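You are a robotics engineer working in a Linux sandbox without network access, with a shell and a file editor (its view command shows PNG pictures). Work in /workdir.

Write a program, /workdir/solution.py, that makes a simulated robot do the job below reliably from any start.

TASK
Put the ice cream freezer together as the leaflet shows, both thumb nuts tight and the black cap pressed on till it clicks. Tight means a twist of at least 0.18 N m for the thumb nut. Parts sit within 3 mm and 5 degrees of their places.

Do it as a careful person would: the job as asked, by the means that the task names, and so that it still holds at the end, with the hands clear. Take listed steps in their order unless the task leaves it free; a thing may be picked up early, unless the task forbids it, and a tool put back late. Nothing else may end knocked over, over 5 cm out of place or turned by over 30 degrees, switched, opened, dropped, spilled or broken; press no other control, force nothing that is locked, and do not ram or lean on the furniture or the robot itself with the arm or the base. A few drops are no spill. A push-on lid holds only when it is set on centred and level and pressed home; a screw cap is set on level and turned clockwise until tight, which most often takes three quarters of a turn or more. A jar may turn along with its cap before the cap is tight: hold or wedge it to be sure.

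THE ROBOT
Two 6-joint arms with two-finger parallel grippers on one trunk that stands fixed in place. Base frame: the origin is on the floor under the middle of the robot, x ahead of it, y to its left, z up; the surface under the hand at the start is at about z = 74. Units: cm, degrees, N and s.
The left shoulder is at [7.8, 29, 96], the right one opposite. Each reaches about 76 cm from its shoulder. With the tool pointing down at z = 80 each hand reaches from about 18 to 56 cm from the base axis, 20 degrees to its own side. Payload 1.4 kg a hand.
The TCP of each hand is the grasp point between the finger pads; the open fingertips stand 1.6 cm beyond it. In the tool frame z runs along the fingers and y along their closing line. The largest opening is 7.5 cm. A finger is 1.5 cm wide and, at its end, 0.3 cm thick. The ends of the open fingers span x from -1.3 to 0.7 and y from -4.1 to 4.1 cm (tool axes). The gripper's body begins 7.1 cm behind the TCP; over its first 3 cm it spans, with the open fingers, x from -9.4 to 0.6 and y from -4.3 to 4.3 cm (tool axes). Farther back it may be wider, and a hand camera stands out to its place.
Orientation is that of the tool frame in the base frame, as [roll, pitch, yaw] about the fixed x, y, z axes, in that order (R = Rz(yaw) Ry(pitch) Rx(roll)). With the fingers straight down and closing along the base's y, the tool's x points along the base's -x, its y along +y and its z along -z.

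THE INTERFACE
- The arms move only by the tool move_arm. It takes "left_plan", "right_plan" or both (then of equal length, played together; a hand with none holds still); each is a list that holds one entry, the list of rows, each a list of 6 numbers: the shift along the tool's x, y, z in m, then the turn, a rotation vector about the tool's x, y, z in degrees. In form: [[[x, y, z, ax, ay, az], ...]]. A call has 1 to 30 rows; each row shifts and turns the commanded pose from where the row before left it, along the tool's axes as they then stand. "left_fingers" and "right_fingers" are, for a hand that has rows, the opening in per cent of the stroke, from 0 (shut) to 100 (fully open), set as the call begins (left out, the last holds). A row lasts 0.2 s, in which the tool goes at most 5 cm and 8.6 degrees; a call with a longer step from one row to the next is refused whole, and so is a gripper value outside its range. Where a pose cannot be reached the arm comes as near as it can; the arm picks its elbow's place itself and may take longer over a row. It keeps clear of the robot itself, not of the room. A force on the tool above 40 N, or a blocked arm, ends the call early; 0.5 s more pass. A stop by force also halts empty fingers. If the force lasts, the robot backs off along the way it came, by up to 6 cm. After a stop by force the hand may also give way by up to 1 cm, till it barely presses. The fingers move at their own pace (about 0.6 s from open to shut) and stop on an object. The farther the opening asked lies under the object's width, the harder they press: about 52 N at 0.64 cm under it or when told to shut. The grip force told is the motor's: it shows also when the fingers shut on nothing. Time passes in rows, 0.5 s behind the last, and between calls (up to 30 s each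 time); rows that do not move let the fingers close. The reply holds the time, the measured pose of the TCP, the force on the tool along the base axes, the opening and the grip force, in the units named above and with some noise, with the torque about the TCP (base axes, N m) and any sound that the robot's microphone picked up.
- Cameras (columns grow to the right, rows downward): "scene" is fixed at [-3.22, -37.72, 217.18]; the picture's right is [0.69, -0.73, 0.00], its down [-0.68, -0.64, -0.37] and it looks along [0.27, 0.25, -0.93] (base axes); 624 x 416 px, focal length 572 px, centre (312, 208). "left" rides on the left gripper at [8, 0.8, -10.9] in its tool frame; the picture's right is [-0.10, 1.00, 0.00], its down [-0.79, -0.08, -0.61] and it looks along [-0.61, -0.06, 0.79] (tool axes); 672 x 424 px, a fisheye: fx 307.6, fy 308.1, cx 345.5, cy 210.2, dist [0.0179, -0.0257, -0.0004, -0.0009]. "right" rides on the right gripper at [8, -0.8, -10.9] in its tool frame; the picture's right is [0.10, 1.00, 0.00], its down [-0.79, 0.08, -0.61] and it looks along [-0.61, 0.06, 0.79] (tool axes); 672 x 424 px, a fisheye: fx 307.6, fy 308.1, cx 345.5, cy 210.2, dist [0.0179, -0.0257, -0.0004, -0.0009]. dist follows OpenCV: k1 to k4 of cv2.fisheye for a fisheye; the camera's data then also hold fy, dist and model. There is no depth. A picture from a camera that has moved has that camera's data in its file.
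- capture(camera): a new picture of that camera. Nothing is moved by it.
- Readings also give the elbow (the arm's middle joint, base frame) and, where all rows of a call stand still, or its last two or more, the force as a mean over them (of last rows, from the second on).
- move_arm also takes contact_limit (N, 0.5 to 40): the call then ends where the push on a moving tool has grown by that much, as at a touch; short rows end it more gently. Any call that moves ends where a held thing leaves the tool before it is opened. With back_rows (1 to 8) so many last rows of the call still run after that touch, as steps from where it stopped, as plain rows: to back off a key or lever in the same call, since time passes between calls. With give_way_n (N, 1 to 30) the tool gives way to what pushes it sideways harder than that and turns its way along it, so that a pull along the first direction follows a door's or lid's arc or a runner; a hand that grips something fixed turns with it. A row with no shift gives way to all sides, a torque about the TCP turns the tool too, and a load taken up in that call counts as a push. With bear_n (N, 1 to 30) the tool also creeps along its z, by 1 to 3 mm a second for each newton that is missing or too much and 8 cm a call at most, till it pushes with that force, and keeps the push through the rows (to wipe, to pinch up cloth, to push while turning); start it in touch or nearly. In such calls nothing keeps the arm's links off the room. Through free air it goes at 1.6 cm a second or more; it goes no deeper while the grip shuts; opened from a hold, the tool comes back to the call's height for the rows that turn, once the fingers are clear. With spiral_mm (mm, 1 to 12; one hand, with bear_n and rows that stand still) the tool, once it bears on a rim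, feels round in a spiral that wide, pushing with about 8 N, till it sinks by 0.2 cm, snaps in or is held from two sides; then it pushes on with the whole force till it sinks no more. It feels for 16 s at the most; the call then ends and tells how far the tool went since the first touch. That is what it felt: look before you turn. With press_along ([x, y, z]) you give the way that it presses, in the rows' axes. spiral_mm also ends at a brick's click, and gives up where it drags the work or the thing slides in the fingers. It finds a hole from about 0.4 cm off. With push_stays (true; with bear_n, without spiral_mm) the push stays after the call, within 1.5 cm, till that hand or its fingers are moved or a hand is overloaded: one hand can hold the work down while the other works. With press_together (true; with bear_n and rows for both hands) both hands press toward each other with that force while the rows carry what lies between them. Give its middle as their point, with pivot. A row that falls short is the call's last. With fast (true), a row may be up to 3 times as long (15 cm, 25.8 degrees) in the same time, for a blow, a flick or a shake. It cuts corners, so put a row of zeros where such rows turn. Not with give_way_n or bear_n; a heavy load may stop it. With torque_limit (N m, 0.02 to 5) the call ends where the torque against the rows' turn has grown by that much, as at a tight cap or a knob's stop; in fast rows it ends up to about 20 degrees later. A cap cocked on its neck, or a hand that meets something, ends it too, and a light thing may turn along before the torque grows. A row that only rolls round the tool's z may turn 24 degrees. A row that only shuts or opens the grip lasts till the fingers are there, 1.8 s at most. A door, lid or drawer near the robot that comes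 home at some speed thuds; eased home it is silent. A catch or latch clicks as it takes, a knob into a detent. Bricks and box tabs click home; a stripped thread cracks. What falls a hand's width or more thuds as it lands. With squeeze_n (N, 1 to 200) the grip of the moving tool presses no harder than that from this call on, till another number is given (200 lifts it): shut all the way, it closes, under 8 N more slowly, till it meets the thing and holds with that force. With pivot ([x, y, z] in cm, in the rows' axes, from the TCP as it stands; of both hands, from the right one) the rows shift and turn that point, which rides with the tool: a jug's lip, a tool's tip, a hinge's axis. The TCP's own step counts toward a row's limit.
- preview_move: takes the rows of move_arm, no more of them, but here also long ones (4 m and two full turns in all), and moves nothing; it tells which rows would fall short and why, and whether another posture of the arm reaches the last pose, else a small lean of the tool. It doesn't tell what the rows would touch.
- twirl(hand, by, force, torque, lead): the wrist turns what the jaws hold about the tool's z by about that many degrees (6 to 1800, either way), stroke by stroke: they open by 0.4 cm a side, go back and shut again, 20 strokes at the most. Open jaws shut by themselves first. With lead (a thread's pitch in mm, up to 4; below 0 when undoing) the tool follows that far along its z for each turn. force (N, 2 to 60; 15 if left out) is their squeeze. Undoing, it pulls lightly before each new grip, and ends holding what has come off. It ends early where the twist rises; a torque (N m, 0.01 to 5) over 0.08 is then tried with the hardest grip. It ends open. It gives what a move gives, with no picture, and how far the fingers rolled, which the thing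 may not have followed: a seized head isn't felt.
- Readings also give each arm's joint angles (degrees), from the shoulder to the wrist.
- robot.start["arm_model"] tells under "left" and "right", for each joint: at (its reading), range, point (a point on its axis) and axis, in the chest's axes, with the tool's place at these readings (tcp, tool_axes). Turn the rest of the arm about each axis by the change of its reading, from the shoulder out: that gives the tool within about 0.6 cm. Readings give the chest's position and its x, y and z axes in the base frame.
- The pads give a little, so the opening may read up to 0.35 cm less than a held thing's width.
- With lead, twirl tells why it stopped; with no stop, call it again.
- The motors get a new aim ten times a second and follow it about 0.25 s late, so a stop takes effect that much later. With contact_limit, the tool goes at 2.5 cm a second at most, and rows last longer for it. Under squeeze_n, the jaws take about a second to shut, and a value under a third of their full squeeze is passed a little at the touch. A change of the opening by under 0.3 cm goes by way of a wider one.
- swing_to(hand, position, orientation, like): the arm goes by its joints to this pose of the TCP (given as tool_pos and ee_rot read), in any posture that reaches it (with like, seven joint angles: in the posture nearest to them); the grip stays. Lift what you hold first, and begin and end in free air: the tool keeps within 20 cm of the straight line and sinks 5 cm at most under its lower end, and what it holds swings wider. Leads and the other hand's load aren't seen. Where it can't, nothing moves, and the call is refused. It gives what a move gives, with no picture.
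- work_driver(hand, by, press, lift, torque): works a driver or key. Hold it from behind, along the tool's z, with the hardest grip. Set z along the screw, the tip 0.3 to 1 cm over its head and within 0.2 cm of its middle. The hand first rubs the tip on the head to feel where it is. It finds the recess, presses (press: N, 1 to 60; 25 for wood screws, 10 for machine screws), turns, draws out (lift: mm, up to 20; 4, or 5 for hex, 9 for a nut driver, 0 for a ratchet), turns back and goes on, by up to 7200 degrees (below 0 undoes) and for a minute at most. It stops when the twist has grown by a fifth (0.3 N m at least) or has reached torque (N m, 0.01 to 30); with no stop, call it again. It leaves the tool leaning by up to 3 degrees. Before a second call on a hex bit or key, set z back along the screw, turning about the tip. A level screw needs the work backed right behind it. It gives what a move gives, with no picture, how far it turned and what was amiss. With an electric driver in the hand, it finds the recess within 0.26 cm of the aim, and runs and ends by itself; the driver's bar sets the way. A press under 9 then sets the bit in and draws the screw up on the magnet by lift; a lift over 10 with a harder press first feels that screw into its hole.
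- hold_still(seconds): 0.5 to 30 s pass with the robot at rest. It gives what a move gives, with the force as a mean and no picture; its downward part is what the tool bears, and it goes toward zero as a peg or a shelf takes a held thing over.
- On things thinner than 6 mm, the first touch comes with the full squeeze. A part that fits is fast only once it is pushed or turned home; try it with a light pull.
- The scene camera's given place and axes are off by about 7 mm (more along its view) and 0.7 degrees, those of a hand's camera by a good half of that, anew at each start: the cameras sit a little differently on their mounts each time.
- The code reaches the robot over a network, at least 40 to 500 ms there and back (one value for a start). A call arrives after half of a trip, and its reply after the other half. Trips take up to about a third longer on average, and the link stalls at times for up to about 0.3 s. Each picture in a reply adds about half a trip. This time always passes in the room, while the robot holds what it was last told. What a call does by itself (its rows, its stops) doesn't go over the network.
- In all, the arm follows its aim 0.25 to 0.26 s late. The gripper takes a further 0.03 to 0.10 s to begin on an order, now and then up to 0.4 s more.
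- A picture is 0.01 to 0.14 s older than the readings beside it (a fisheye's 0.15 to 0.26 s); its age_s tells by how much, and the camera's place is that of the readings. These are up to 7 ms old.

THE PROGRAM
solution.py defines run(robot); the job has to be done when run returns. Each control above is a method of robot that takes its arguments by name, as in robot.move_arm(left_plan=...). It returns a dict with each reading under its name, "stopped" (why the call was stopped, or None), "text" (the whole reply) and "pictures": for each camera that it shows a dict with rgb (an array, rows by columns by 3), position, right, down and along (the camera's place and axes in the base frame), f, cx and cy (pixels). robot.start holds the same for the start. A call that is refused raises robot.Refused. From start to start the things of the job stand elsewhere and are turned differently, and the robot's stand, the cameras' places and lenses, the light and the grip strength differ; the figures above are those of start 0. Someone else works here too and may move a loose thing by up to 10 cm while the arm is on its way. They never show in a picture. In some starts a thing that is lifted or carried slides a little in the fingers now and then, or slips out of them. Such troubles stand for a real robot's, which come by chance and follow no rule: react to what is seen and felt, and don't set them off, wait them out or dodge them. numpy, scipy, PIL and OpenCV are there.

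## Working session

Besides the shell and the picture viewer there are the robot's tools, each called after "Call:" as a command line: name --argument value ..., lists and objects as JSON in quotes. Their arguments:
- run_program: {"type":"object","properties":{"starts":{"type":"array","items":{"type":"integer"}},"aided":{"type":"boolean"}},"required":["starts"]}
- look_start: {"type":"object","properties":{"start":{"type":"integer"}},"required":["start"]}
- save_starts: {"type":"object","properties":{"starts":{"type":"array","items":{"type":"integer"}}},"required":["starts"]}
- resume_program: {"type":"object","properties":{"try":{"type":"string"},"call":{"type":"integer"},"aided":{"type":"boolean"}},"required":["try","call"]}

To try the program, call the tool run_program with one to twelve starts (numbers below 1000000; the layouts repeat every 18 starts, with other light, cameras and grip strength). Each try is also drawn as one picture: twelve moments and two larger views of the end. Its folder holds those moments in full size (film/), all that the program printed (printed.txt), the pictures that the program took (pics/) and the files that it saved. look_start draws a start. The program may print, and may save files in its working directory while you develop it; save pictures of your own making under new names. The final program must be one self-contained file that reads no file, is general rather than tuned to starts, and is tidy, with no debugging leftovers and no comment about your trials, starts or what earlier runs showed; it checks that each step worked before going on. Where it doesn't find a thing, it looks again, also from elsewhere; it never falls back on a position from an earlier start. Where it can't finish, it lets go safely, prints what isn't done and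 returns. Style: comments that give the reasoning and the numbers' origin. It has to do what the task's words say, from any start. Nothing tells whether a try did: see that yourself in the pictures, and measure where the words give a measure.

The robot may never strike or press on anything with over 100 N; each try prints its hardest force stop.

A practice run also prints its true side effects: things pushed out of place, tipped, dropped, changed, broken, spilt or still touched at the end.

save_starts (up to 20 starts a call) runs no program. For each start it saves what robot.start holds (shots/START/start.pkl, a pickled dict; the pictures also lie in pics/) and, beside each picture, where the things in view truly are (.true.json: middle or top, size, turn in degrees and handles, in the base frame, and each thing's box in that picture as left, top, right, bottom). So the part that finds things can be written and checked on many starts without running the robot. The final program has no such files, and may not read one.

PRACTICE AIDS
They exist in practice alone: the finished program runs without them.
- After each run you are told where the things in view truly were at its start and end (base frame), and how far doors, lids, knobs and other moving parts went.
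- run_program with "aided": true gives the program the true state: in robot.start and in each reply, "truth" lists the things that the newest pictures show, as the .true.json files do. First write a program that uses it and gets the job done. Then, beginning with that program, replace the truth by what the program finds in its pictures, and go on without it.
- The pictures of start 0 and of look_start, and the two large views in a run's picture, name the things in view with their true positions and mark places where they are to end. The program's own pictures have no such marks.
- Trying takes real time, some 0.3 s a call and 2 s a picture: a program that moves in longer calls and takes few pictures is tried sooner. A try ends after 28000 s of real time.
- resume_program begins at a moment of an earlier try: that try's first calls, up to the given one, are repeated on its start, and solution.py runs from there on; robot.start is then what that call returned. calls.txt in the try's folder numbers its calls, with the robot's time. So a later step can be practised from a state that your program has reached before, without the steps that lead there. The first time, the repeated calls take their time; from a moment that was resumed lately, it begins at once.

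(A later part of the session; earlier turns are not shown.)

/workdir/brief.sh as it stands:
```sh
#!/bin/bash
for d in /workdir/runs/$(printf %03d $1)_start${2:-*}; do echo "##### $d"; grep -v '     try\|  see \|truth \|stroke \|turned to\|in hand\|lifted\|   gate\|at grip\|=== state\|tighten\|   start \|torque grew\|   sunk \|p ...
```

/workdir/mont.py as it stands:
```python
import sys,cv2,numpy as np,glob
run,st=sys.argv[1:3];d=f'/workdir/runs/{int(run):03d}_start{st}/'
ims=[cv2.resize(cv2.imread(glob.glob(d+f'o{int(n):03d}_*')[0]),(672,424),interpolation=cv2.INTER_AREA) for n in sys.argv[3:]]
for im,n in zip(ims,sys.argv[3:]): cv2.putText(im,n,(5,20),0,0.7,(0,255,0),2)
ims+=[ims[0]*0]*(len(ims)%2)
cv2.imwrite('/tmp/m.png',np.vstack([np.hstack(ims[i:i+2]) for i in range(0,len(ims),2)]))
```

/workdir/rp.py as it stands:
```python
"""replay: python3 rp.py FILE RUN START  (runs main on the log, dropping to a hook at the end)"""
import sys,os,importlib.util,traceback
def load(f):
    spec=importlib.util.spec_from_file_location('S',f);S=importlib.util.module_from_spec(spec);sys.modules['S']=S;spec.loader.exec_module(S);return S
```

```bash
cd /workdir && sed -n '/=== state nut5/,$p' runs/035_start14/dbg.txt | grep -v "  try" | cut -c1-200 | head -60; echo ......; sed -n '/=== state lid2/,$p' runs/035_start19/dbg.txt | grep -v "  try" | cut -c1-200 | head -120
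```

```text
=== state nut5 at call 507
PICK crank right cost 17.2 lean 56 [ 73.48 -19.98  78.18]
  see 510 right pail 163:0.88/1.5, bridge 46:0.96/1.2, crank 112:0.95/1.2
  see 512 right crank 222:0.97/2.6
  see 514 right crank 275:0.94/2.2
at grip right # 517 true [ 73.58 -19.92  78.24] err [0.11 0.06 0.06] [ 0.13 -0.09 -0.07] F [ 6.1 -0.2 -1.8] [-0.02  0.04  0.04] w 4.15 0.1
  see 520 right crank 254:0.95/1.2
lifted right # 520 true [ 72.98 -19.94  79.21]  F [ 3.   0.2 -3.3] [ 0.02 -0.07  0.  ] w 2.01 52.6
   in hand moved [-0.04 -0.04 -0.01  0.37 -0.17 -0.08]
      truth crank [72.0, -18.1, 77.8] -50.0 1 [75.2, 80.3]
SET DOWN crank [ 40.2    6.    74.23  -3.03   2.65 -22.49] cost 2.3 lean 52
  see 523 right pail 287:0.97/2.0, crank 254:0.94/0.6
  see 528 right pail 322:0.95/0.9, bridge 38:0.96/0.7, crank 243:0.95/1.8
PICK crank left cost 0.5 lean 16 [40.26  6.23 75.9 ]
  see 532 left pail 536:0.88/0.5, bridge 427:0.79/1.3, crank 102:0.98/2.8, cap 21:0.97/3.0
  see 534 left pail 538:0.89/0.9, bridge 379:0.62/1.3, crank 154:0.96/1.2
  see 536 left pail 347:0.90/0.9, bridge!! 100:0.35/1.8, crank 185:0.93/1.5
at grip left # 537 true [40.4   6.27 75.87] err [ 0.01  0.01 -0.03] [ 0.13  0.12 -0.13] F [-4.2  1.8  1.8] [0.04 0.01 0.05] w 4.2 0.1
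  see 540 left pail 471:0.91/1.2, bridge 144:0.80/2.2, crank 161:0.92/1.0
lifted left # 540 true [40.48  6.23 78.18]  F [-0.1 -0.6 -1.9] [-0.05 -0.03 -0.01] w 2.11 53.5
   in hand moved [ 0.07  0.03  0.09 -0.    0.56 -0.44]
      truth crank [43.6, 4.7, 78.8] -23.0 1 [76.2, 81.3]
FIT crank cost 0.2 lean 17
   # 541 move_arm stopped in row 14 (left hand): the held thing left the tool; the commanded pose is now the measured one {'heard': 'thud, thud, thud', 'stopped in row 14 (left hand)': 'the held thing
the crank left the fingers
  survey 0 missing ['crank']
  survey 1 missing ['crank']
  survey 2 missing ['crank']
  survey 3 missing ['crank']
  survey 4 missing ['crank']
  survey 5 missing ['crank']
  survey 6 missing ['crank']
  survey 7 missing ['crank']
  survey 8 missing ['crank']
  survey 9 missing ['crank']
  survey 10 missing ['crank']
  survey 0 missing ['crank']
  survey 1 missing ['crank']
  survey 2 missing ['crank']
  survey 3 missing ['crank']
  survey 4 missing ['crank']
  survey 5 missing ['crank']
  survey 6 missing ['crank']
  survey 7 missing ['crank']
  survey 8 missing ['crank']
  survey 9 missing ['crank']
  survey 10 missing ['crank']
  survey 0 missing ['crank']
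  survey 1 missing ['crank']
  survey 2 missing ['crank']
  survey 3 missing ['crank']
  survey 4 missing ['crank']
  survey 5 missing ['crank']
  survey 6 missing ['crank']
  survey 7 missing ['crank']
  survey 8 missing ['crank']
  survey 9 missing ['crank']
  survey 10 missing ['crank']
=== state crank6 at call 662
DONE [('canister', True), ('dasher', True), ('lid', True), ('bridge', True), ('nut', True), ('nut', True), ('crank', False), ('cap', False)]
......
=== state lid2 at call 154
PICK bridge right cost 15.8 lean 16 [ 56.1  -14.5   77.14]
  see 157 right pail 213:0.66/1.3, bridge 328:1.00/0.9, nut 36:0.97/2.2, nut 29:0.70/1.4, crank 136:0.87/1.4, cap 26:0.94/0.5
  see 159 right pail!! 29:0.31/0.8, bridge 487:0.94/0.8
  see 161 right pail 48:0.71/0.9, bridge 524:0.84/0.9
at grip right # 164 true [ 55.98 -14.54  76.92] err [-0.18 -0.04 -0.21] [0.05 0.46 0.04] F [ 3.   0.5 -2.4] [ 0.03 -0.04  0.04] w 5.0 0.0
  see 167 right pail 93:0.71/0.9, bridge 407:0.73/0.3
lifted right # 167 true [ 55.66 -14.74  78.92]  F [ 0.5 -0.8 -3.4] [ 0.05 -0.06  0.01] w 2.98 55.9
   in hand moved [ 0.    0.    0.    0.09  0.03 -0.13]
      truth bridge [56.5, -14.4, 77.7] -109.0 1 [77.1, 78.2]
SET DOWN bridge [27.  15.  74.6  0.   0.  90. ] cost 9.1 lean 16
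  see 169 right pail 473:0.72/1.0, bridge 409:0.69/1.0
  see 174 right pail 527:0.72/0.5, bridge 484:0.81/1.1
PICK bridge left cost 2.8 lean 16 [27.07 15.13 75.96]
  see 178 left pail 671:0.71/1.0, bridge 333:0.99/1.7, nut 12:0.87/1.3, crank 13:0.84/1.0, cap 11:0.97/0.7
  see 180 left pail 339:0.75/0.7, bridge 489:0.92/1.8
  see 182 left pail 270:0.85/0.8, bridge 515:0.87/1.2
at grip left # 183 true [26.98 15.16 75.97] err [-0.03  0.06  0.01] [-0.03 -0.09  0.  ] F [0.2 1.4 2.2] [ 0.01 -0.01 -0.07] w 5.08 0.0
  see 186 left pail 321:0.76/1.0, bridge 405:0.79/0.5
lifted left # 186 true [26.86 15.26 78.55]  F [-0.3  0.6 -4.6] [0.   0.   0.03] w 2.95 55.9
   in hand moved [-0.01  0.01 -0.04  0.19  0.15  0.02]
      truth bridge [27.3, 14.7, 77.0] -90.0 0 [76.5, 77.5]
FIT bridge cost 2.1 lean 16
=== state bridge_over at call 187
  see 188 left pail 425:0.86/0.7, bridge 411:0.74/0.6
   gate dasher 15.8 off [-0.53 -0.14  0.64] [ 0.03  0.4  -0.95] F [0.4 0.1 0.9]
  see 190 left pail 448:0.83/0.7, bridge 410:0.77/0.3
   gate dasher 15.8 off [-0.22  0.15 -0.09] [ 0.01  0.42 -0.3 ] F [-2.   0.   0.1]
  see 192 left pail 440:0.88/1.7, bridge 410:0.77/0.3
   gate dasher 15.8 off [-0.04  0.08 -0.16] [0.08 0.42 0.2 ] F [-12.3   3.9  -5.2]
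  see 196 left pail 474:0.86/3.3, bridge 408:0.77/0.2
   sunk [0.28 2.05 0.3 ] F [ 6.4 -3.   0.1]
      truth bridge [49.7, 15.8, 90.8] -12.0 0 [90.3, 91.3]
  see 197 left pail 482:0.85/0.3, bridge 408:0.78/0.2
   gate pail 15.9 off [ 0.26  0.1  -0.  ] [ 0.21  0.19 -0.01] F [ 6.4 -3.   0.1]
  see 199 left pail 492:0.87/1.8, bridge 406:0.78/0.2
   gate pail 15.9 off [0.03 0.1  0.02] [0.09 0.2  0.03] F [ 7.3 -1.3  0.4]
  see 201 left pail 492:0.88/1.9, bridge 406:0.79/0.2
   gate pail 15.9 off [-0.02  0.04  0.03] [0.02 0.12 0.01] F [ 5.4 -0.6 -1.1]
  see 207 left pail 580:0.80/2.2, bridge 397:0.72/0.2
   sunk [ 0.07 -0.11  0.38] F [-1.1  0.9  0.9]
      truth bridge [49.5, 15.7, 88.6] -12.0 0 [88.1, 89.2]
  see 211 left pail 548:0.78/0.8, bridge 468:0.91/0.9
   released bridge [ 0.03 -0.04  0.17] True False
      truth bridge [49.5, 15.7, 88.6] -12.0 0 [88.1, 89.1]
=== state bridge3 at call 211
PICK nut left cost 0.9 lean 0 [34.82 -2.47 76.04]
  see 213 left pail 482:0.76/0.9, bridge 446:0.91/0.6, nut 45:0.94/2.2, crank 116:0.90/1.1, cap 29:0.97/0.2
  see 215 left pail 296:0.72/0.8, nut 85:0.91/1.5
  see 217 left pail 224:0.84/0.7, nut 94:0.94/1.9
at grip left # 218 true [34.89 -2.57 76.04] err [ 0.03 -0.1  -0.01] [ 0.07 -0.1   0.06] F [-4.1  4.1  1.5] [0.02 0.   0.09] w 4.66 0.1
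  see 221 left pail 259:0.79/1.2, nut 69:0.89/0.4
lifted left # 221 true [34.74 -2.39 77.95]  F [-1.4  0.4 -2.4] [ 0.03 -0.02  0.03] w 2.68 55.5
   in hand moved [-0.    0.01  0.02  0.18 -0.14 -1.2 ]
      truth thumb nut [65.7, 12.4, 74.7] 66.0 0 [74.0, 75.5]
      truth thumb nut [35.2, -2.5, 76.8] 0.0 0 [76.0, 77.5]
FIT nut cost 0.9 lean 0
=== state nut_over at call 222
  see 223 left pail 674:0.76/1.3, bridge 608:0.82/1.7, nut 69:0.89/1.0
   gate pail 15.9 off [0.   0.02 0.4 ] [ 0.09  0.25 -0.42] F [-0.2 -0.3  1.1]
  see 227 left pail 720:0.76/1.0, bridge 612:0.81/1.7, nut 68:0.95/0.3
   sunk [0.07 0.07 0.12] F [0.3 0.3 1.8]
      truth thumb nut [65.7, 12.4, 74.7] 66.0 0 [74.0, 75.5]
      truth thumb nut [39.7, 17.9, 89.9] -43.0 0 [89.1, 90.7]
   start 315.0 485.0 329.6783658246452
  see 232 left pail 718:0.72/1.7, bridge!! 615:0.27/0.8, nut 62:0.91/3.6J
   released nut [ 0.34 -1.58  6.44] True False
      truth thumb nut [65.7, 12.4, 74.7] 66.0 0 [74.0, 75.5]
      truth thumb nut [39.8, 18.2, 88.3] -58.0 9 [87.3, 89.4]
PICK nut left cost 1.1 lean 7 [39.24 18.35 89.55]
  see 234 left pail 504:0.79/1.5, bridge!! 406:0.52/1.9, crank 99:0.92/0.3, cap 23:0.98/0.6
  see 236 left pail 480:0.75/1.3, bridge!! 377:0.52/1.9, nut 70:0.95/2.6
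  see 238 left pail 517:0.73/1.0, bridge 292:0.58/2.2, nut 76:0.98/1.3
at grip left # 240 true [39.18 18.5  89.73] err [-0.08  0.07  0.  ] [ 0.05  0.05 -0.03] F [-2.   0.4  0.2] [ 0.02  0.03 -0.03] w 4.73 0.1
  see 243 left pail 550:0.78/1.6, bridge 216:0.72/2.2, nut 67:0.98/0.7
lifted left # 243 true [38.99 18.56 92.66]  F [-0.3  0.1 -3.3] [-0.05 -0.05  0.02] w 2.68 56.0
   in hand moved [-0.02 -0.01 -0.05 -0.39  0.01  0.41]
      truth thumb nut [65.7, 12.4, 74.7] 66.0 0 [74.0, 75.5]
      truth thumb nut [39.5, 18.3, 91.3] -58.0 9 [90.2, 92.3]
FIT nut cost 0.9 lean 1
=== state nut_over at call 244
  see 245 left pail 698:0.72/1.0, bridge 605:0.74/3.6, nut 67:0.93/0.4
   gate pail 15.9 off [0.05 0.01 0.47] [-0.08  0.11  0.56] F [0.1 0.2 1.9]
  see 247 left pail 700:0.70/0.7, bridge 603:0.81/2.6, nut 67:0.98/0.3
   gate pail 15.9 off [-0.12  0.07 -0.18] [0.03 0.32 0.2 ] F [ 1.9 -0.7  0.2]
  see 249 left pail 701:0.69/0.7, bridge 602:0.82/1.4, nut 67:0.96/0.3
   gate pail 15.9 off [-0.09  0.03 -0.06] [-0.01  0.22  0.43] F [-1.   1.7 -2.5]
  see 252 left pail 720:0.70/0.5, bridge 618:0.84/1.6, nut 69:0.96/0.2
   sunk [0.08 0.1  0.07] F [0.3 0.5 1.9]
      truth thumb nut [65.7, 12.4, 74.7] 66.0 0 [74.0, 75.5]
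      truth thumb nut [39.7, 17.8, 89.9] -132.0 1 [89.1, 90.7]
   start 225.0 395.0 240.03391596069434
  see 257 left pail 688:0.73/1.3, bridge!! 634:0.32/0.7, nut 52:0.96/3.0J
   released nut [ 0.12 -1.47  7.55] True False
      truth thumb nut [65.7, 12.4, 74.7] 66.0 0 [74.0, 75.5]
      truth thumb nut [39.6, 17.8, 88.3] -147.0 9 [87.3, 89.4]
PICK nut left cost 1.0 lean 8 [39.04 17.85 89.66]
  see 259 left pail 551:0.79/1.0, bridge 305:0.66/2.0, crank 102:0.91/3.1, cap 24:0.98/1.4
  see 261 left pail 512:0.75/1.1, bridge 276:0.65/0.7, nut 65:0.99/1.3
  see 263 left pail 499:0.72/1.2, bridge 222:0.63/0.3, nut 70:0.99/1.2
at grip left # 264 true [39.1  17.91 89.65] err [ 0.05 -0.03 -0.09] [0.11 0.09 0.06] F [ 0.6 -1.5  1.7] [0.03 0.04 0.07] w 4.73 0.0
  see 267 left pail 546:0.79/0.8, bridge 242:0.86/1.8, nut 66:0.99/0.4
lifted left # 267 true [38.84 18.02 92.55]  F [-0.2 -1.2 -3.3] [-0.04 -0.01  0.01] w 2.68 55.7
   in hand moved [ 0.02 -0.02 -0.02 -0.   -0.2  -0.78]
      truth thumb nut [65.7, 12.4, 74.7] 66.0 0 [74.0, 75.5]
      truth thumb nut [39.3, 17.9, 91.3] -147.0 9 [90.3, 92.4]
FIT nut cost 0.9 lean 0
=== state nut_over at call 268
  see 269 left pail 694:0.72/1.0, bridge 584:0.80/1.2, nut 66:0.98/0.4
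   gate pail 15.9 off [-0.    0.29  0.56] [0.05 0.01 0.35] F [0.2 0.9 0.9]
  see 271 left pail 708:0.71/0.5, bridge 596:0.83/0.7, nut 66:0.94/0.2
   gate pail 15.9 off [-0.07  0.1  -0.16] [0.05 0.07 0.08] F [1.2 1.  1.2]
  see 273 left pail 704:0.68/1.1, bridge 593:0.84/0.5, nut 66:0.94/0.1
   gate pail 15.9 off [-0.18  0.09 -0.17] [ 0.2   0.33 -0.08] F [-4.8  2.3 -2.3]
  see 275 left pail 706:0.70/0.9, bridge 602:0.81/0.7, nut 66:0.94/0.3
   gate pail 15.9 off [-0.02 -0.02 -0.14] [0.15 0.22 0.03] F [-0.7  1.1 -0.4]
  see 278 left pail 729:0.65/0.7, bridge 613:0.84/0.5, nut 66:0.96/0.2
   sunk [0.17 0.17 0.35] F [-0.9  0.3  0.1]
      truth thumb nut [65.7, 12.4, 74.7] 66.0 0 [74.0, 75.5]
      truth thumb nut [39.8, 17.6, 89.9] 138.0 1 [89.1, 90.7]
```

```bash
cd /workdir && grep -l "left the tool" runs/0[12]*/dbg.txt runs/035*/dbg.txt; grep -h -B3 "left the tool" runs/0[12]*/dbg.txt runs/035*/dbg.txt | cut -c1-120; cat t44.py; head -40 runs/035_start19/dbg.txt | cut -c1-170; ./brief.sh 35 31; ./brief.sh 35 28; ./brief.sh 35 22
```

```text
runs/010_start2/dbg.txt
runs/013_start0/dbg.txt
runs/022_start0/dbg.txt
runs/026_start1/dbg.txt
runs/026_start8/dbg.txt
runs/029_start12/dbg.txt
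runs/029_start26/dbg.txt
runs/035_start12/dbg.txt
runs/035_start14/dbg.txt
lifted right # 84 true [ 50.   -18.85  77.71]  F [-0.5 -1.3 -3.3] [ 0.08 -0.03  0.  ] w 2.97 57.3
   in hand moved [-0.08 -0.03 -0.03  0.81 -0.15  0.13]
      truth bridge [50.0, -18.2, 77.0] -92.0 2 [76.4, 77.5]
   # 85 move_arm stopped in row 8 (right hand): the held thing left the tool; the commanded pose is now the measured one
--
lifted left # 9 true [31.09 36.26 87.03]  F [ 0.1  0.7 -4.6] [0.07 0.   0.01] w 0.36 52.0
   in hand moved [ 0.04  0.19  0.07  0.3   0.68 -2.11]
      truth cream canister [32.7, 32.6, 81.8] 136.0 1 [76.1, 87.5]
   # 10 move_arm stopped in row 7 (left hand): the held thing left the tool; the commanded pose is now the measured one 
--
   in hand moved [ 0.    0.03 -0.01 -0.4   0.79 -0.51]
      truth thumb nut [55.0, -10.0, 76.2] -100.0 3 [75.4, 77.1]
      truth thumb nut [35.4, -19.1, 74.7] 13.0 0 [74.0, 75.5]
   # 115 move_arm stopped in row 9 (left hand): the held thing left the tool; the commanded pose is now the measured one
--
   in hand moved [-0.05 -0.03  0.02  0.08  0.25  0.2 ]
      truth bridge [47.8, -21.0, 76.2] -92.0 2 [75.4, 77.1]
FIT bridge cost 6.5 lean 48
   # 100 move_arm stopped in row 7 (left hand): the held thing left the tool; the commanded pose is now the measured one
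--
      truth thumb nut [36.9, 14.9, 90.4] -125.0 0 [89.6, 91.1]
a pose lies beyond the right arm
PICK nut left cost 1.0 lean 4 [37.21 14.78 91.92]
   # 183 move_arm stopped in row 10 (right hand): the held thing left the tool; the commanded pose is now the measured o
the right arm was stopped: stopped in row 10 (right hand): the held thing left the tool; the commanded pose is now the m
--
  see 98 right pail 75:0.89/1.1, bridge 336:0.84/1.6
at grip right # 101 true [ 54.83 -18.88  76.45] err [-0.14 -0.01 -0.11] [-0.03  0.3  -0.17] F [ 1.  -0.5 -0.2] [0.01 0.0
the bridge left the fingers
   # 104 move_arm stopped in row 1 (right hand): the held thing left the tool; the commanded pose is now the measured on
--
   stroke 14 [0.02 0.06 0.4 ] drags [0.07 0.08 0.14] False off [-0.07 -0.17 -0.13]
      truth thumb nut [35.9, 2.9, 74.7] -105.0 0 [74.0, 75.5]
      truth thumb nut [46.6, 26.0, 89.8] 78.0 0 [89.1, 90.6]
   # 249 move_arm stopped in row 15 (left hand): the held thing left the tool; the commanded pose is now the measured on
--
   stroke 15 [0.01 0.05 0.41] drags [0.07 0.08 0.14] False off [-0.16  0.89  0.54]
      truth thumb nut [35.9, 2.9, 74.7] -105.0 0 [74.0, 75.5]
      truth thumb nut [46.6, 26.0, 89.8] 64.0 0 [89.1, 90.6]
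   # 260 move_arm stopped in row 6 (left hand): the held thing left the tool; the commanded pose is now the measured one
--
  see 315 left nut 96:1.00/1.3
at grip left # 316 true [ 27.22 -18.03  76.07] err [-0.01  0.02 -0.09] [-0.02 -0.05  0.21] F [-1.7  4.   1.2] [ 0.03 -0.
the nut left the fingers
   # 319 move_arm stopped in row 1 (left hand): the held thing left the tool; the commanded pose is now the measured one
--
   stroke 14 [0.03 0.07 0.37] drags [0.08 0.06 0.12] False off [ 0.08 -0.29 -0.2 ]
      truth thumb nut [35.9, 2.9, 74.7] -105.0 0 [74.0, 75.5]
      truth thumb nut [46.6, 26.0, 89.8] 69.0 0 [89.1, 90.6]
   # 292 move_arm stopped in row 14 (left hand): the held thing left the tool; the commanded pose is now the measured on
--
      truth thumb nut [35.9, 3.1, 77.2] -112.0 0 [76.4, 77.9]
      truth thumb nut [46.6, 26.0, 89.8] 47.0 0 [89.1, 90.6]
FIT nut cost 2.1 lean 36
   # 322 move_arm stopped in row 9 (left hand): the held thing left the tool; the commanded pose is now the measured one
--
   in hand moved [-0.12 -0.19  0.07 -0.94 -0.33 -1.84]
      truth cream canister [41.1, 31.0, 81.7] -97.0 1 [76.0, 87.4]
FIT canister cost 0.1 lean 16
   # 16 move_arm stopped in row 8 (left hand): the held thing left the tool; the commanded pose is now the measured one 
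--
   in hand moved [ 0.07  0.03  0.09 -0.    0.56 -0.44]
      truth crank [43.6, 4.7, 78.8] -23.0 1 [76.2, 81.3]
FIT crank cost 0.2 lean 17
   # 541 move_arm stopped in row 14 (left hand): the held thing left the tool; the commanded pose is now the measured on
from rp import load
import sys
S=load('solution.py')
run,st,a,b,side=int(sys.argv[1]),int(sys.argv[2]),int(sys.argv[3]),int(sys.argv[4]),sys.argv[5]
L=S.load_log(run,st)
for i in range(a,b):
    n,k,r=L[i]
    t=[(x['centre'],x['tilt']) for x in r.get('truth') or [] if len(sys.argv)>6 and sys.argv[6] in x['name']]
    if n!='capture': print(i,r['time'],n,{a:(len(b[0]) if 'plan' in a else b) for a,b in k.items()},r[side+'_tool_pos'],r[side+'_gripper_width'],r[side+'_gripper_force'],r['stopped'],r.get('heard',''),t)
    else: print(i,n,k,t)
     try pail 0.81 1 [ 48.82  14.39  74.    -0.     0.   166.15] -> 0.83 [0.85 0.83 0.   0.8 ]
     try pail 0.51 2 [56.68 23.82 74.   -0.    0.   55.38] -> 0.80 [0.   0.84 0.77 0.8 ]
     try bridge 0.87 1 [ 55.46 -14.31  75.2    0.    -0.    69.23] -> 0.91 [0.74 0.96 0.89 0.97]
     try bridge 0.80 1 [58.54 -6.62 75.2   0.   -0.   69.23] -> 0.00 [0.61 0.69 0.68 0.67]
     try bridge 0.78 0 [ 51.62 -27.38  75.2   -0.    -0.    69.23] -> 0.00 [0.64 0.67 0.11 0.49]
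     try bridge 0.78 3 [ 51.62 -27.38  75.2   -0.    -0.    69.23] -> 0.00 [0.67 0.12 0.5  0.66]
     try bridge 0.71 2 [ 57.   -12.    75.2   -0.     0.    69.23] -> 0.81 [0.77 0.86 0.71 0.85]
     try dasher 0.52 1 [48.   55.67 74.    0.   -0.   72.  ] -> 0.87 [0.87 0.87 0.48 0.  ]
     try canister 0.74 1 [43.38 39.   74.    0.    0.    0.  ] -> 0.82 [0.73 0.82 0.86 0.  ]
     try canister 0.67 0 [29.38 31.46 74.    0.    0.    0.  ] -> 0.00 [0.   0.58 0.04 0.05]
     try crank 0.67 2 [ 44.84 -13.35  74.     0.    -0.   -85.26] -> 0.00 [0.53]
     try crank 0.63 1 [ 44.89 -13.15  74.     0.    -0.   180.  ] -> 0.90 [0.85 0.96 0.83 0.93]
     try lid 0.74 1 [ 32.83 -47.83  74.     0.     0.     0.  ] -> 0.00 [0.   0.   0.11 0.  ]
     try lid 0.64 1 [17.5  15.17 74.    0.    0.    0.  ] -> 0.00 [0.   0.03 0.07 0.  ]
     try lid 0.63 3 [30.5  39.83 74.    0.    0.    0.  ] -> 0.83 [0.89 0.8  0.77 0.  ]
     try lid 0.56 1 [76.5 20.5 74.   0.   0.   0. ] -> 0.00 [0.39]
     try nut 0.65 1 [34.62 -2.38 74.    0.    0.    0.  ] -> 0.94 [0.93 0.95 0.94 0.94]
     try nut 0.65 1 [34.69 -2.36 73.99  0.   -0.05  0.08] -> 0.00 [0.93 1.   0.94 0.94]
     try nut 0.60 2 [34.66 -2.36 74.03 -0.06 -0.01  0.04] -> 0.00 [0.94 0.95 0.93 1.  ]
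     try nut 0.57 3 [34.47 -2.12 73.95  0.06 -0.05  0.11] -> 0.00 [1.   0.94 0.94 0.94]
     try nut 0.55 0 [34.47 -2.12 73.95  0.06 -0.05  0.11] -> 0.00 [1.   1.   0.94 0.93]
     try nut 0.54 0 [65.19 12.44 74.    0.06 -0.05  0.11] -> 0.00 [0.95 0.95 0.57 0.  ]
     try nut 0.53 3 [65.19 12.44 74.    0.06 -0.05  0.11] -> 0.00 [0.95 0.57 0.   0.95]
     try nut 0.29 3 [34.72 -3.12 73.95  0.06 -0.05  0.11] -> 0.00 [0.95 0.94 0.94 0.94]
     try nut 0.27 0 [34.97 -3.12 73.95  0.06 -0.05  0.11] -> 0.00 [1.   1.   0.94 0.93]
     try cap 0.64 1 [34.37 -8.62 74.    0.    0.    0.  ] -> 0.95 [0.96 0.93 0.94 0.96]
  survey 0 missing ['nut']
     try nut 0.70 5 [65.12 12.37 74.    0.    0.    0.  ] -> 0.97 [1.   0.95 0.95 0.57 0.   0.95]
     try nut 0.65 1 [34.74 -2.42 73.98  0.01 -0.1   0.16] -> 0.00 [0.93 0.96 0.99 0.95 0.94 1.  ]
     try nut 0.60 2 [34.7  -2.41 74.05 -0.1  -0.    0.09] -> 0.00 [0.94 0.96 0.99 0.95 0.93 1.  ]
  survey 1 missing []
=== state begun at call 6
PICK canister left cost 0.3 lean 16 [41.21 42.56 84.92]
  see 8 left pail 611:0.67/1.4, canister 284:0.73/2.4, dasher 514:0.81/0.9
  see 10 left pail 520:0.71/0.9, canister 308:0.74/1.6
  see 12 left pail 453:0.74/0.6, canister 328:0.78/2.1
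at grip left # 15 true [41.55 42.63 84.92] err [ 0.19  0.11 -0.02] [ 0.17 -0.53  0.13] F [1.2 2.  0.8] [-0.02  0.   -0.07] w 2.5 0.2
  see 18 left pail 476:0.71/0.9, canister 302:0.74/0.6
lifted left # 18 true [41.07 42.43 86.8 ]  F [-0.6  0.  -3.7] [ 0.06 -0.01 -0.05] w 0.37 56.0
   in hand moved [ 0.14 -0.04  0.07 -0.6  -0.36  1.53]
##### /workdir/runs/035_start31
  survey 0 missing ['bridge']
  survey 1 missing []
PICK canister left cost 1.2 lean 32 | FIT canister cost 0.6 lean 32  | rel[0.150.010.2] | 
PICK dasher left cost 1.8 lean 40 | FIT dasher cost 0.9 lean 41  | rel[0.37-0.1.01] | 
PICK lid left cost 1.2 lean 32 | FIT lid cost 0.6 lean 32  | rel[0.250.121.54]True | 
PICK bridge right cost 12.3 lean 35 | FIT bridge cost 10.1 lean 34  |      wiggled from 0.9737977462958121 to 0.20250494624182735
rel[0.130.020.43]True | 
PICK nut left cost 2.2 lean 28 | FIT nut cost 1.6 lean 27  | rel[0.060.610.35]True | 
SCREW left 48 190.0 310.0   | PICK nut right cost 2.4 lean 28 | FIT nut cost 1.9 lean 29  | rel[0.0.580.1] | 
SCREW right 48 240.0 360.0   | PICK crank right cost 11.9 lean 0 | SET DOWN crank [ 40.84 -17.84  74.43   1.61   3.78 -44.97] cost 2.7 lean 4
PICK crank left cost 1.3 lean 32 | FIT crank cost 0.6 lean 32  | rel[0.070.197.66]True | 
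PICK cap left cost 1.0 lean 28 | FIT cap cost 0.5 lean 28  |    press 12 [ 0.27 -0.31  0.86] F [-5.1  1.5 10.6] snap
rel[0.31-0.130.68] | 
DONE [('canister', True), ('dasher', True), ('lid', True), ('bridge', True), ('nut', True), ('nut', True), ('crank', True), ('cap', True)]
##### /workdir/runs/035_start28
  survey 0 missing ['lid']
  survey 1 missing []
PICK canister left cost 1.5 lean 36 | FIT canister cost 0.7 lean 36  | rel[0.090.030.02]True | 
PICK dasher left cost 0.4 lean 16 | FIT dasher cost 0.2 lean 16  | rel[0.150.120.14]True | 
PICK lid left cost 0.1 lean 8 | FIT lid cost 0.0 lean 8  | rel[0.160.090.2] | 
PICK bridge right cost 5.9 lean 40 | FIT bridge cost 3.2 lean 40  | rel[0.080.010.33]True | 
PICK nut right cost 1.9 lean 24 | FIT nut cost 1.6 lean 25  | rel[0.020.580.13]True | 
SCREW left 0 225.0 395.0   | PICK nut left cost 3.2 lean 40 | FIT nut cost 2.2 lean 40  | rel[0.030.640.17]True | 
SCREW left 32 260.0 390.0   | PICK crank right cost 12.8 lean 32 | SET DOWN crank [44.18 -1.17 74.43 -0.78  3.95 22.5 ] cost 2.2 lean 28
PICK crank left cost 1.1 lean 8 | FIT crank cost 0.5 lean 8  | rel[0.130.086.89]True | 
PICK cap left cost 0.1 lean 8 | FIT cap cost 0.0 lean 8  | rel[0.17-0.030.36] | 
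DONE [('canister', True), ('dasher', True), ('lid', True), ('bridge', True), ('nut', True), ('nut', True), ('crank', True), ('cap', True)]
##### /workdir/runs/035_start22
  survey 0 missing ['lid']
  survey 1 missing []
PICK canister left cost 0.7 lean 24 | FIT canister cost 0.3 lean 25  | rel[0.110.0.27]True | 
PICK dasher left cost 0.4 lean 16 | FIT dasher cost 0.2 lean 16  | rel[0.110.010.02]True | 
PICK lid left cost 0.1 lean 8 | FIT lid cost 0.0 lean 8  | rel[0.10.040.03]True | 
PICK bridge right cost 4.5 lean 40 | FIT bridge cost 1.5 lean 39  |      wiggled from 1.368230097232793 to 0.6684465422490398
rel[0.130.090.49]True | 
PICK nut left cost 3.3 lean 20 | FIT nut cost 2.2 lean 25  | rel[0.020.630.39]True | 
SCREW left 8 165.0 335.0   | PICK nut left cost 5.2 lean 44 | FIT nut cost 2.5 lean 42  |      wiggled from 0.8641841612798871 to 0.5960839219840537
rel[0.050.570.34]True | 
SCREW left 16 150.0 300.0   | PICK crank right cost 13.7 lean 40 | SET DOWN crank [ 36.1   -2.67  74.    -0.     0.   112.5 ] cost 1.8 lean 40
PICK crank left cost 0.9 lean 8 | FIT crank cost 0.8 lean 7  | rel[0.050.277.99]True | 
PICK cap left cost 1.1 lean 24 | FIT cap cost 0.3 lean 25  | rel[0.11-0.070.25] | 
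DONE [('canister', True), ('dasher', True), ('lid', True), ('bridge', True), ('nut', True), ('nut', True), ('crank', True), ('cap', True)]
```

View /workdir/runs/035_start14/film.png

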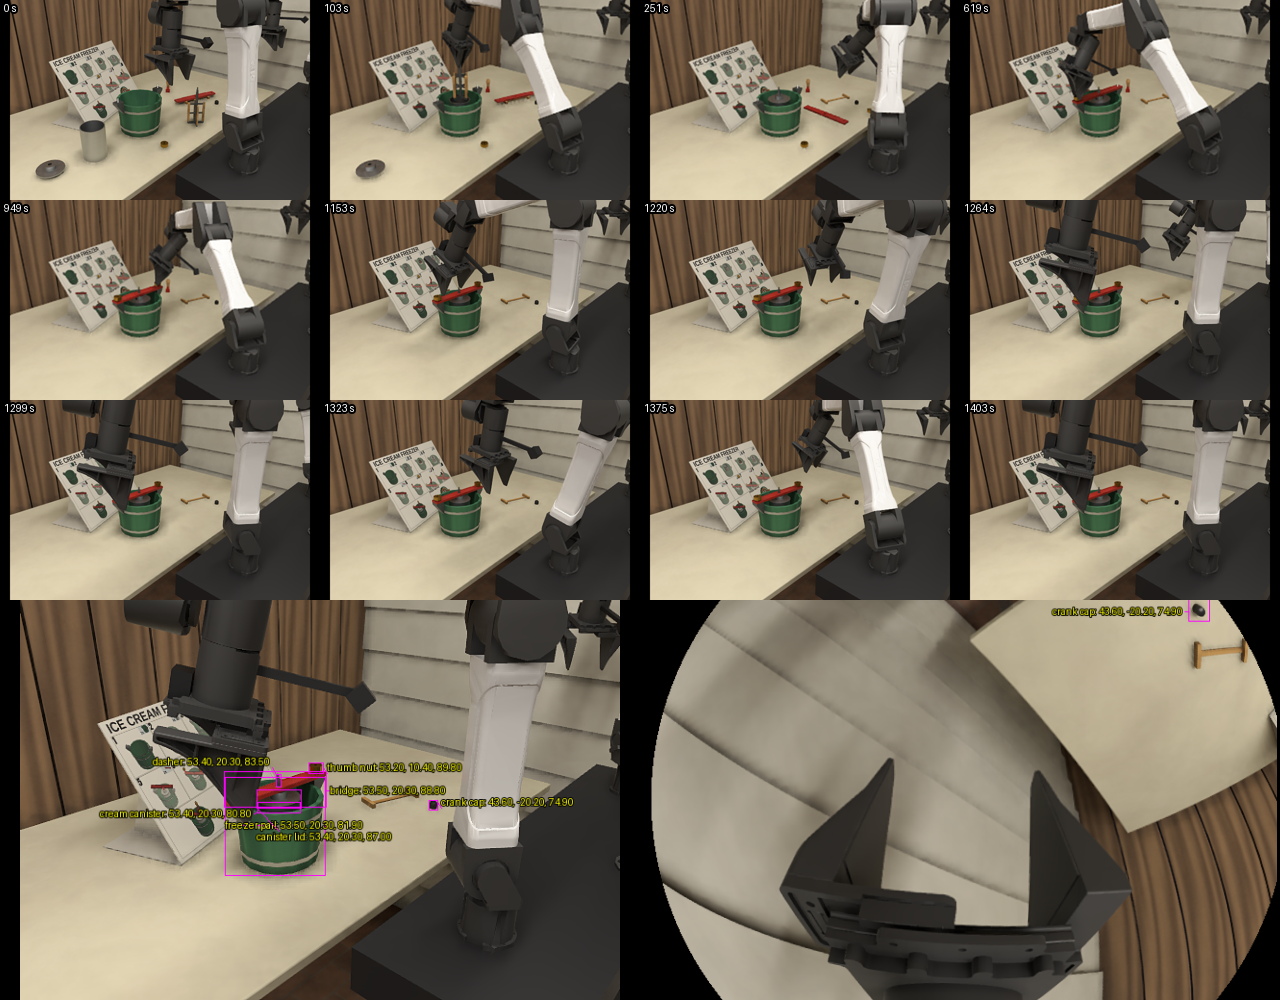

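```bash
cd /workdir && cat > t51.py <<'E'
from rp import load
S=load('solution.py');import numpy as np,pickle
L=pickle.load(open('runs/035_start14/log.pkl','rb'))
for i,(n,k,r) in enumerate(L):
    if i>538 and isinstance(r,dict):
        t=[(x['centre'],x['tilt']) for x in r.get('truth') or [] if x['name']=='crank']
        if t: print(i,n,t)
for run,st,c,side in ((10,2,85,'right'),(13,0,10,'left'),(22,0,115,'left'),(26,1,100,'left'),(29,26,322,'left'),(35,12,16,'left'),(35,14,541,'left')):
    L=pickle.load(open(f'runs/{run:03d}_start{st}/log.pkl','rb'))
    g=max(i for i in range(c) if L[i][1].get(side+'_fingers')==0);a,b,p=L[g][2],L[c][2],[r for n,k,r in L[:c] if n!='capture'][-1]
    print(run,st,'grasp t',a['time'],a[side+'_tool_pos'],'prev t',p['time'],'slip t',b['time'],b[side+'_tool_pos'],'rows',len(L[c][1][side+'_plan'][0]),b['stopped'][:18],'w',b[side+'_gripper_width'],b.get('heard'))
E
python3 t51.py; grep -c "^PICK" runs/0{23,24,26,29,35}_*/dbg.txt | awk -F: '{s+=$2} END{print s, NR}'; grep -h "in hand moved" runs/0{23,24,26,29,35}_*/dbg.txt | wc -l; grep -hE "see .*J" runs/035_start{22,28,31,14}/dbg.txt | head -30
```

```text
539 move_arm [([43.6, 4.7, 78.8], 1)]
540 capture [([43.6, 4.7, 78.8], 1)]
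541 move_arm [([13.8, 17.1, 5.5], 84)]
542 move_arm [([13.8, 17.1, 5.5], 82)]
543 move_arm [([13.8, 17.1, 5.5], 82)]
544 move_arm [([13.8, 17.1, 5.5], 82)]
545 capture [([13.8, 17.1, 5.5], 82)]
546 capture [([13.8, 17.1, 5.5], 82)]
551 capture [([13.8, 17.2, 5.5], 81)]
552 move_arm [([13.8, 17.2, 5.5], 81)]
553 move_arm [([13.7, 17.2, 5.5], 81)]
554 capture [([13.7, 17.2, 5.5], 81)]
555 capture [([13.7, 17.2, 5.5], 81)]
556 move_arm [([13.7, 17.2, 5.5], 81)]
557 capture [([13.7, 17.2, 5.5], 81)]
558 capture [([13.7, 17.2, 5.5], 82)]
559 move_arm [([13.7, 17.2, 5.5], 81)]
560 move_arm [([13.7, 17.3, 5.5], 81)]
561 capture [([13.7, 17.3, 5.5], 81)]
562 capture [([13.7, 17.3, 5.5], 81)]
563 move_arm [([13.7, 17.3, 5.5], 81)]
564 move_arm [([13.7, 17.3, 5.5], 81)]
565 capture [([13.7, 17.3, 5.5], 81)]
566 capture [([13.7, 17.3, 5.5], 81)]
567 move_arm [([13.7, 17.3, 5.5], 81)]
568 move_arm [([14.2, 17.5, 5.6], 83)]
569 capture [([14.2, 17.5, 5.6], 83)]
584 capture [([14.1, 17.5, 5.6], 83)]
585 capture [([14.1, 17.5, 5.6], 83)]
586 capture [([14.1, 17.5, 5.6], 83)]
587 capture [([14.1, 17.5, 5.6], 83)]
588 move_arm [([14.1, 17.5, 5.6], 83)]
589 capture [([14.1, 17.5, 5.6], 83)]
590 capture [([14.1, 17.5, 5.6], 83)]
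591 move_arm [([14.1, 17.5, 5.6], 83)]
592 move_arm [([14.1, 17.5, 5.6], 83)]
593 capture [([14.1, 17.5, 5.6], 83)]
594 capture [([14.1, 17.5, 5.6], 83)]
595 move_arm [([14.1, 17.5, 5.6], 83)]
596 capture [([14.1, 17.5, 5.6], 83)]
597 capture [([14.1, 17.5, 5.6], 83)]
598 move_arm [([14.1, 17.5, 5.6], 83)]
599 move_arm [([14.1, 17.5, 5.6], 83)]
600 capture [([14.1, 17.5, 5.6], 83)]
601 capture [([14.1, 17.5, 5.6], 83)]
602 move_arm [([14.1, 17.5, 5.6], 83)]
603 move_arm [([14.1, 17.5, 5.6], 83)]
604 capture [([14.1, 17.5, 5.6], 83)]
605 capture [([14.1, 17.5, 5.5], 83)]
606 move_arm [([14.1, 17.5, 5.6], 83)]
607 move_arm [([14.1, 17.5, 5.6], 83)]
608 capture [([14.1, 17.5, 5.6], 83)]
625 capture [([14.1, 17.5, 5.6], 82)]
626 capture [([14.1, 17.5, 5.6], 83)]
627 move_arm [([14.1, 17.5, 5.5], 82)]
628 capture [([14.1, 17.5, 5.5], 82)]
629 capture [([14.1, 17.5, 5.6], 82)]
630 move_arm [([14.1, 17.5, 5.6], 83)]
631 move_arm [([14.1, 17.5, 5.5], 82)]
632 capture [([14.1, 17.5, 5.5], 82)]
633 capture [([14.1, 17.5, 5.5], 82)]
634 move_arm [([14.1, 17.5, 5.6], 82)]
635 capture [([14.1, 17.5, 5.5], 82)]
636 capture [([14.1, 17.5, 5.5], 82)]
637 move_arm [([14.1, 17.4, 5.5], 82)]
638 move_arm [([14.0, 17.4, 5.5], 82)]
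639 capture [([14.0, 17.4, 5.5], 82)]
640 capture [([14.0, 17.4, 5.5], 82)]
641 move_arm [([14.0, 17.4, 5.5], 82)]
642 move_arm [([14.0, 17.4, 5.5], 82)]
643 capture [([14.0, 17.4, 5.5], 82)]
644 capture [([14.0, 17.4, 5.5], 82)]
645 move_arm [([14.0, 17.4, 5.5], 82)]
646 move_arm [([14.0, 17.4, 5.5], 82)]
647 capture [([14.0, 17.4, 5.5], 82)]
662 capture [([14.2, 17.6, 5.6], 83)]
663 move_arm [([14.2, 17.6, 5.6], 83)]
263 26
220
  see 40 left pail 1107:0.70/2.4J, canister 241:0.98/0.7
  see 65 left pail 474:0.89/0.9, canister 187:0.84/0.6, dasher 755:0.83/2.8J
  see 163 right pail 510:0.84/3.7, bridge 259:0.68/0.5J
  see 194 left pail 218:0.74/1.5J, bridge 122:0.92/3.9, nut 59:0.98/1.7J
  see 436 right pail 415:0.94/1.6, bridge 284:0.80/1.6, crank 131:0.95/0.9J
  see 468 left pail 339:0.84/1.4J, crank 265:0.89/1.0
  see 483 left pail 565:0.93/2.9, bridge 698:0.82/0.9, crank 280:0.88/2.2J
  see 19 left pail 213:0.95/1.1, canister 314:0.85/1.9J
  see 37 left pail 825:0.75/1.7, canister 253:0.98/2.7J
  see 53 left pail 22:0.85/0.9J, dasher 567:0.80/0.6
  see 491 left pail 456:0.89/0.8, bridge 770:0.78/0.8, crank 196:0.83/4.5J
  see 40 left pail 968:0.72/1.3J, canister 229:0.86/1.1
  see 60 left pail 503:0.87/1.3, dasher 515:0.85/2.7, lid 129:0.77/1.9, bridge 150:0.84/1.8, nut 44:0.94/1.1, nut 37:0.82/0.3J, crank 78:0.89/0.8, cap 18:0.98/0.6
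  see 185 right pail 747:0.80/1.5, bridge 262:0.88/0.3J
  see 192 right pail 812:0.80/0.5J, bridge 242:0.85/0.8
  see 562 left pail 17:0.93/0.7J, crank 137:0.94/0.6
  see 582 left pail 366:0.88/1.7, bridge 758:0.73/0.6, crank 154:0.94/2.8J
  see 608 left pail 345:0.93/2.1, bridge 697:0.74/0.6, cap 37:0.90/2.4J
  see 130 left pail 917:0.91/1.3, lid 252:0.78/0.4J
  see 137 right pail 93:0.93/1.3, bridge 377:1.00/2.6, nut 42:0.94/2.6, crank!! 116:0.37/1.9J, cap 32:0.94/1.4
  see 173 left pail 245:1.00/1.0, bridge 403:0.63/0.6J
  see 179 left pail 257:1.00/2.2, bridge 399:0.62/0.9J
  see 183 left pail 254:1.00/1.0, bridge 388:0.62/1.2J
  see 192 left pail 274:0.82/1.9, bridge!! 348:0.41/2.1J
  see 193 left pail 274:0.82/0.8, bridge 337:0.58/1.8J
  see 195 left pail 207:0.85/1.5, bridge 292:0.64/1.0J
  see 197 left pail!! 195:0.45/2.7, bridge 249:0.70/2.6J
  see 208 left pail 141:0.99/1.0, bridge 252:0.73/1.8J
  see 212 left pail 268:0.84/2.8, bridge 228:0.75/1.7J
  see 218 left pail 452:0.56/1.2J, bridge 199:0.70/0.6Traceback (most recent call last):
  File "/workdir/t51.py", line 10, in <module>
    g=max(i for i in range(c) if L[i][1].get(side+'_fingers')==0);a,b,p=L[g][2],L[c][2],[r for n,k,r in L[:c] if n!='capture'][-1]
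  File "/workdir/t51.py", line 10, in <genexpr>
    g=max(i for i in range(c) if L[i][1].get(side+'_fingers')==0);a,b,p=L[g][2],L[c][2],[r for n,k,r in L[:c] if n!='capture'][-1]
                                 ~^^^
IndexError: list index out of range
```

```bash
cd /workdir && rm t51.py; python3 - <<'E'
import pickle
L=pickle.load(open('runs/035_start12/log.pkl','rb'))
print([x for x in L[20][2]['truth'] if 'canister' in x['name']])
E
python3 mont.py 35 12 19 22 25 28; ls runs/035_start12 | head -30; grep -A14 "the canister left" runs/035_start12/dbg.txt | cut -c1-150
```

```text
[{'name': 'cream canister', 'centre': [39.5, 36.9, 80.1], 'size': [8.0, 8.0, 11.2], 'yaw': -96.0, 'tilt': 9, 'foot_top_z': [73.8, 86.4]}, {'name': 'canister lid', 'centre': [42.1, 43.5, 75.2], 'size': [8.5, 8.5, 2.4], 'yaw': -32.0, 'tilt': 0, 'foot_top_z': [74.0, 76.4]}]
calls.txt
dbg.txt
film
film.png
log.pkl
o003_scene.jpg
o005_left.jpg
o007_left.jpg
o009_left.jpg
o015_left.jpg
o022_left.jpg
o022_right.jpg
o022_scene.jpg
o025_left.jpg
o025_scene.jpg
o028_left.jpg
o028_scene.jpg
o031_left.jpg
o031_scene.jpg
o034_left.jpg
o034_scene.jpg
o037_left.jpg
o037_scene.jpg
o039_left.jpg
o042_left.jpg
o042_right.jpg
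o042_scene.jpg
o046_right.jpg
o046_scene.jpg
o050_left.jpg
the canister left the fingers
     try canister 0.71 1 [39.62 36.31 74.    0.    0.    0.  ] -> 0.00 [0.69 0.   0.  ]
     try canister 0.57 1 [ 34.24  35.3   78.   -12.56  89.36  12.56] -> 0.00 [0.54]
     try canister 0.57 1 [  44.99   38.39   78.    118.71   16.68 -118.71] -> 0.00 [0. 0. 0.]
     try canister 0.22 1 [ 43.66  40.66  78.    79.46  62.08 -79.46] -> 0.00 [0.2]
     try canister 0.22 1 [ 40.95  29.8   78.   -58.86  75.34  58.86] -> 0.00 [0.28]
     try canister 0.21 1 [ 44.57  34.15  78.   -90.73  52.38  90.73] -> 0.00 [0.37]
     try canister 0.21 1 [ 38.97  43.85  78.    46.72  80.93 -46.72] -> 0.00 [0.37]
  survey 0 missing ['canister']
     try canister 0.71 1 [39.63 36.3  74.    0.   -0.01  0.03] -> 0.00 [0.69 0.48 0.   0.   0.  ]
     try canister 0.57 1 [ 34.25  35.3   78.   -12.58  89.35  12.58] -> 0.00 [0.56 0.11 0.   0.   0.  ]
     try canister 0.57 1 [  45.01   38.39   78.    118.7    16.71 -118.68] -> 0.00 [0.]
     try canister 0.35 4 [40.15 37.38 74.    0.    0.    0.  ] -> 0.00 [0.53]
     try canister 0.34 4 [ 42.55  38.28  78.   -49.78  79.66  49.78] -> 0.00 [0.47]
     try canister 0.34 4 [ 47.45  48.34  78.    87.95  54.96 -87.95] -> 0.00 [0.43]
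--
the canister left the fingers
     try canister 0.63 1 [ 74.5   -0.24  78.   -55.85  76.87  55.85] -> 0.00 [0.61 0.   0.3 ]
     try canister 0.63 1 [ 77.96  10.4   78.    82.32  59.81 -82.32] -> 0.00 [0.62 0.   0.24]
     try canister 0.54 0 [ 71.49  -0.43  78.   -61.86  73.72  61.86] -> 0.00 [0.75 0.   0.43]
     try canister 0.54 0 [ 73.43  10.59  78.    76.58  64.26 -76.58] -> 0.00 [0.78 0.   0.41]
     try canister 0.47 1 [ 73.88  11.87  78.   -67.81  70.22  67.81] -> 0.00 [0.5]
     try canister 0.47 1 [ 74.27  23.05  78.    70.75  68.32 -70.75] -> 0.00 [0.41]
     try canister 0.46 0 [ 73.88   9.18  78.   -67.81  70.22  67.81] -> 0.00 [0.86 0.   0.53]
     try canister 0.46 0 [ 74.27  20.36  78.    70.75  68.32 -70.75] -> 0.00 [0.84 0.   0.5 ]
     try canister 0.39 2 [ 69.34 -18.74  78.   -61.86  73.72  61.86] -> 0.00 [0.54]
     try canister 0.39 2 [ 71.28  -7.72  78.    76.58  64.26 -76.58] -> 0.00 [0.45]
     try canister 0.38 1 [ 70.01  -4.8   78.   -49.78  79.66  49.78] -> 0.00 [0.32]
     try canister 0.38 1 [ 74.91   5.26  78.    87.95  54.96 -87.95] -> 0.00 [0.45]
  survey 0 missing ['canister']
     try canister 0.63 1 [ 74.48  -0.28  77.98 -55.8   76.84  55.81] -> 0.00 [0.6  0.2  0.26 0.   0.26]
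--
the canister left the fingers
     try canister 0.64 1 [  81.17   19.68   78.   -111.63   27.83  111.63] -> 0.00 [0.]
     try canister 0.64 1 [ 71.29  24.93  78.    21.95  88.04 -21.95] -> 0.00 [0. 0. 0.]
     try canister 0.60 0 [ 74.35   9.97  78.    79.46  62.08 -79.46] -> 0.00 [0.88 0.   0.  ]
     try canister 0.60 0 [ 71.65  -0.89  78.   -58.86  75.34  58.86] -> 0.00 [0.82 0.   0.24]
     try canister 0.55 1 [ 62.26  -0.7   78.   -37.5   84.22  37.5 ] -> 0.00 [0.   0.   0.16]
     try canister 0.55 1 [ 69.74   7.62  78.    98.86  44.01 -98.86] -> 0.00 [0.]
     try canister 0.53 1 [ 75.43  -5.2   78.   -79.46  62.08  79.46] -> 0.00 [0.]
     try canister 0.53 1 [ 72.72   5.66  78.    58.86  75.34 -58.86] -> 0.00 [0.]
     try canister 0.48 0 [ 71.66  -0.8   78.    79.46  62.08 -79.46] -> 0.00 [0.71 0.53 0.  ]
     try canister 0.48 0 [ 68.95 -11.66  78.   -58.86  75.34  58.86] -> 0.00 [0.75 0.41 0.  ]
     try canister 0.45 1 [ 77.79  16.19  78.    85.15  57.43 -85.15] -> 0.00 [0.56 0.   0.  ]
     try canister 0.45 1 [ 73.6    5.81  78.   -52.82  78.31  52.82] -> 0.00 [0.54]
  survey 0 missing ['canister']
     try canister 0.64 1 [  81.19   19.73   78.05 -111.71   27.78  111.6 ] -> 0.00 [0.]Traceback (most recent call last):
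  File "/workdir/mont.py", line 3, in <module>
    ims=[cv2.resize(cv2.imread(glob.glob(d+f'o{int(n):03d}_*')[0]),(672,424),interpolation=cv2.INTER_AREA) for n in sys.argv[3:]]
                               ~~~~~~~~~~~~~~~~~~~~~~~~~~~~~~~^^^
IndexError: list index out of range
```

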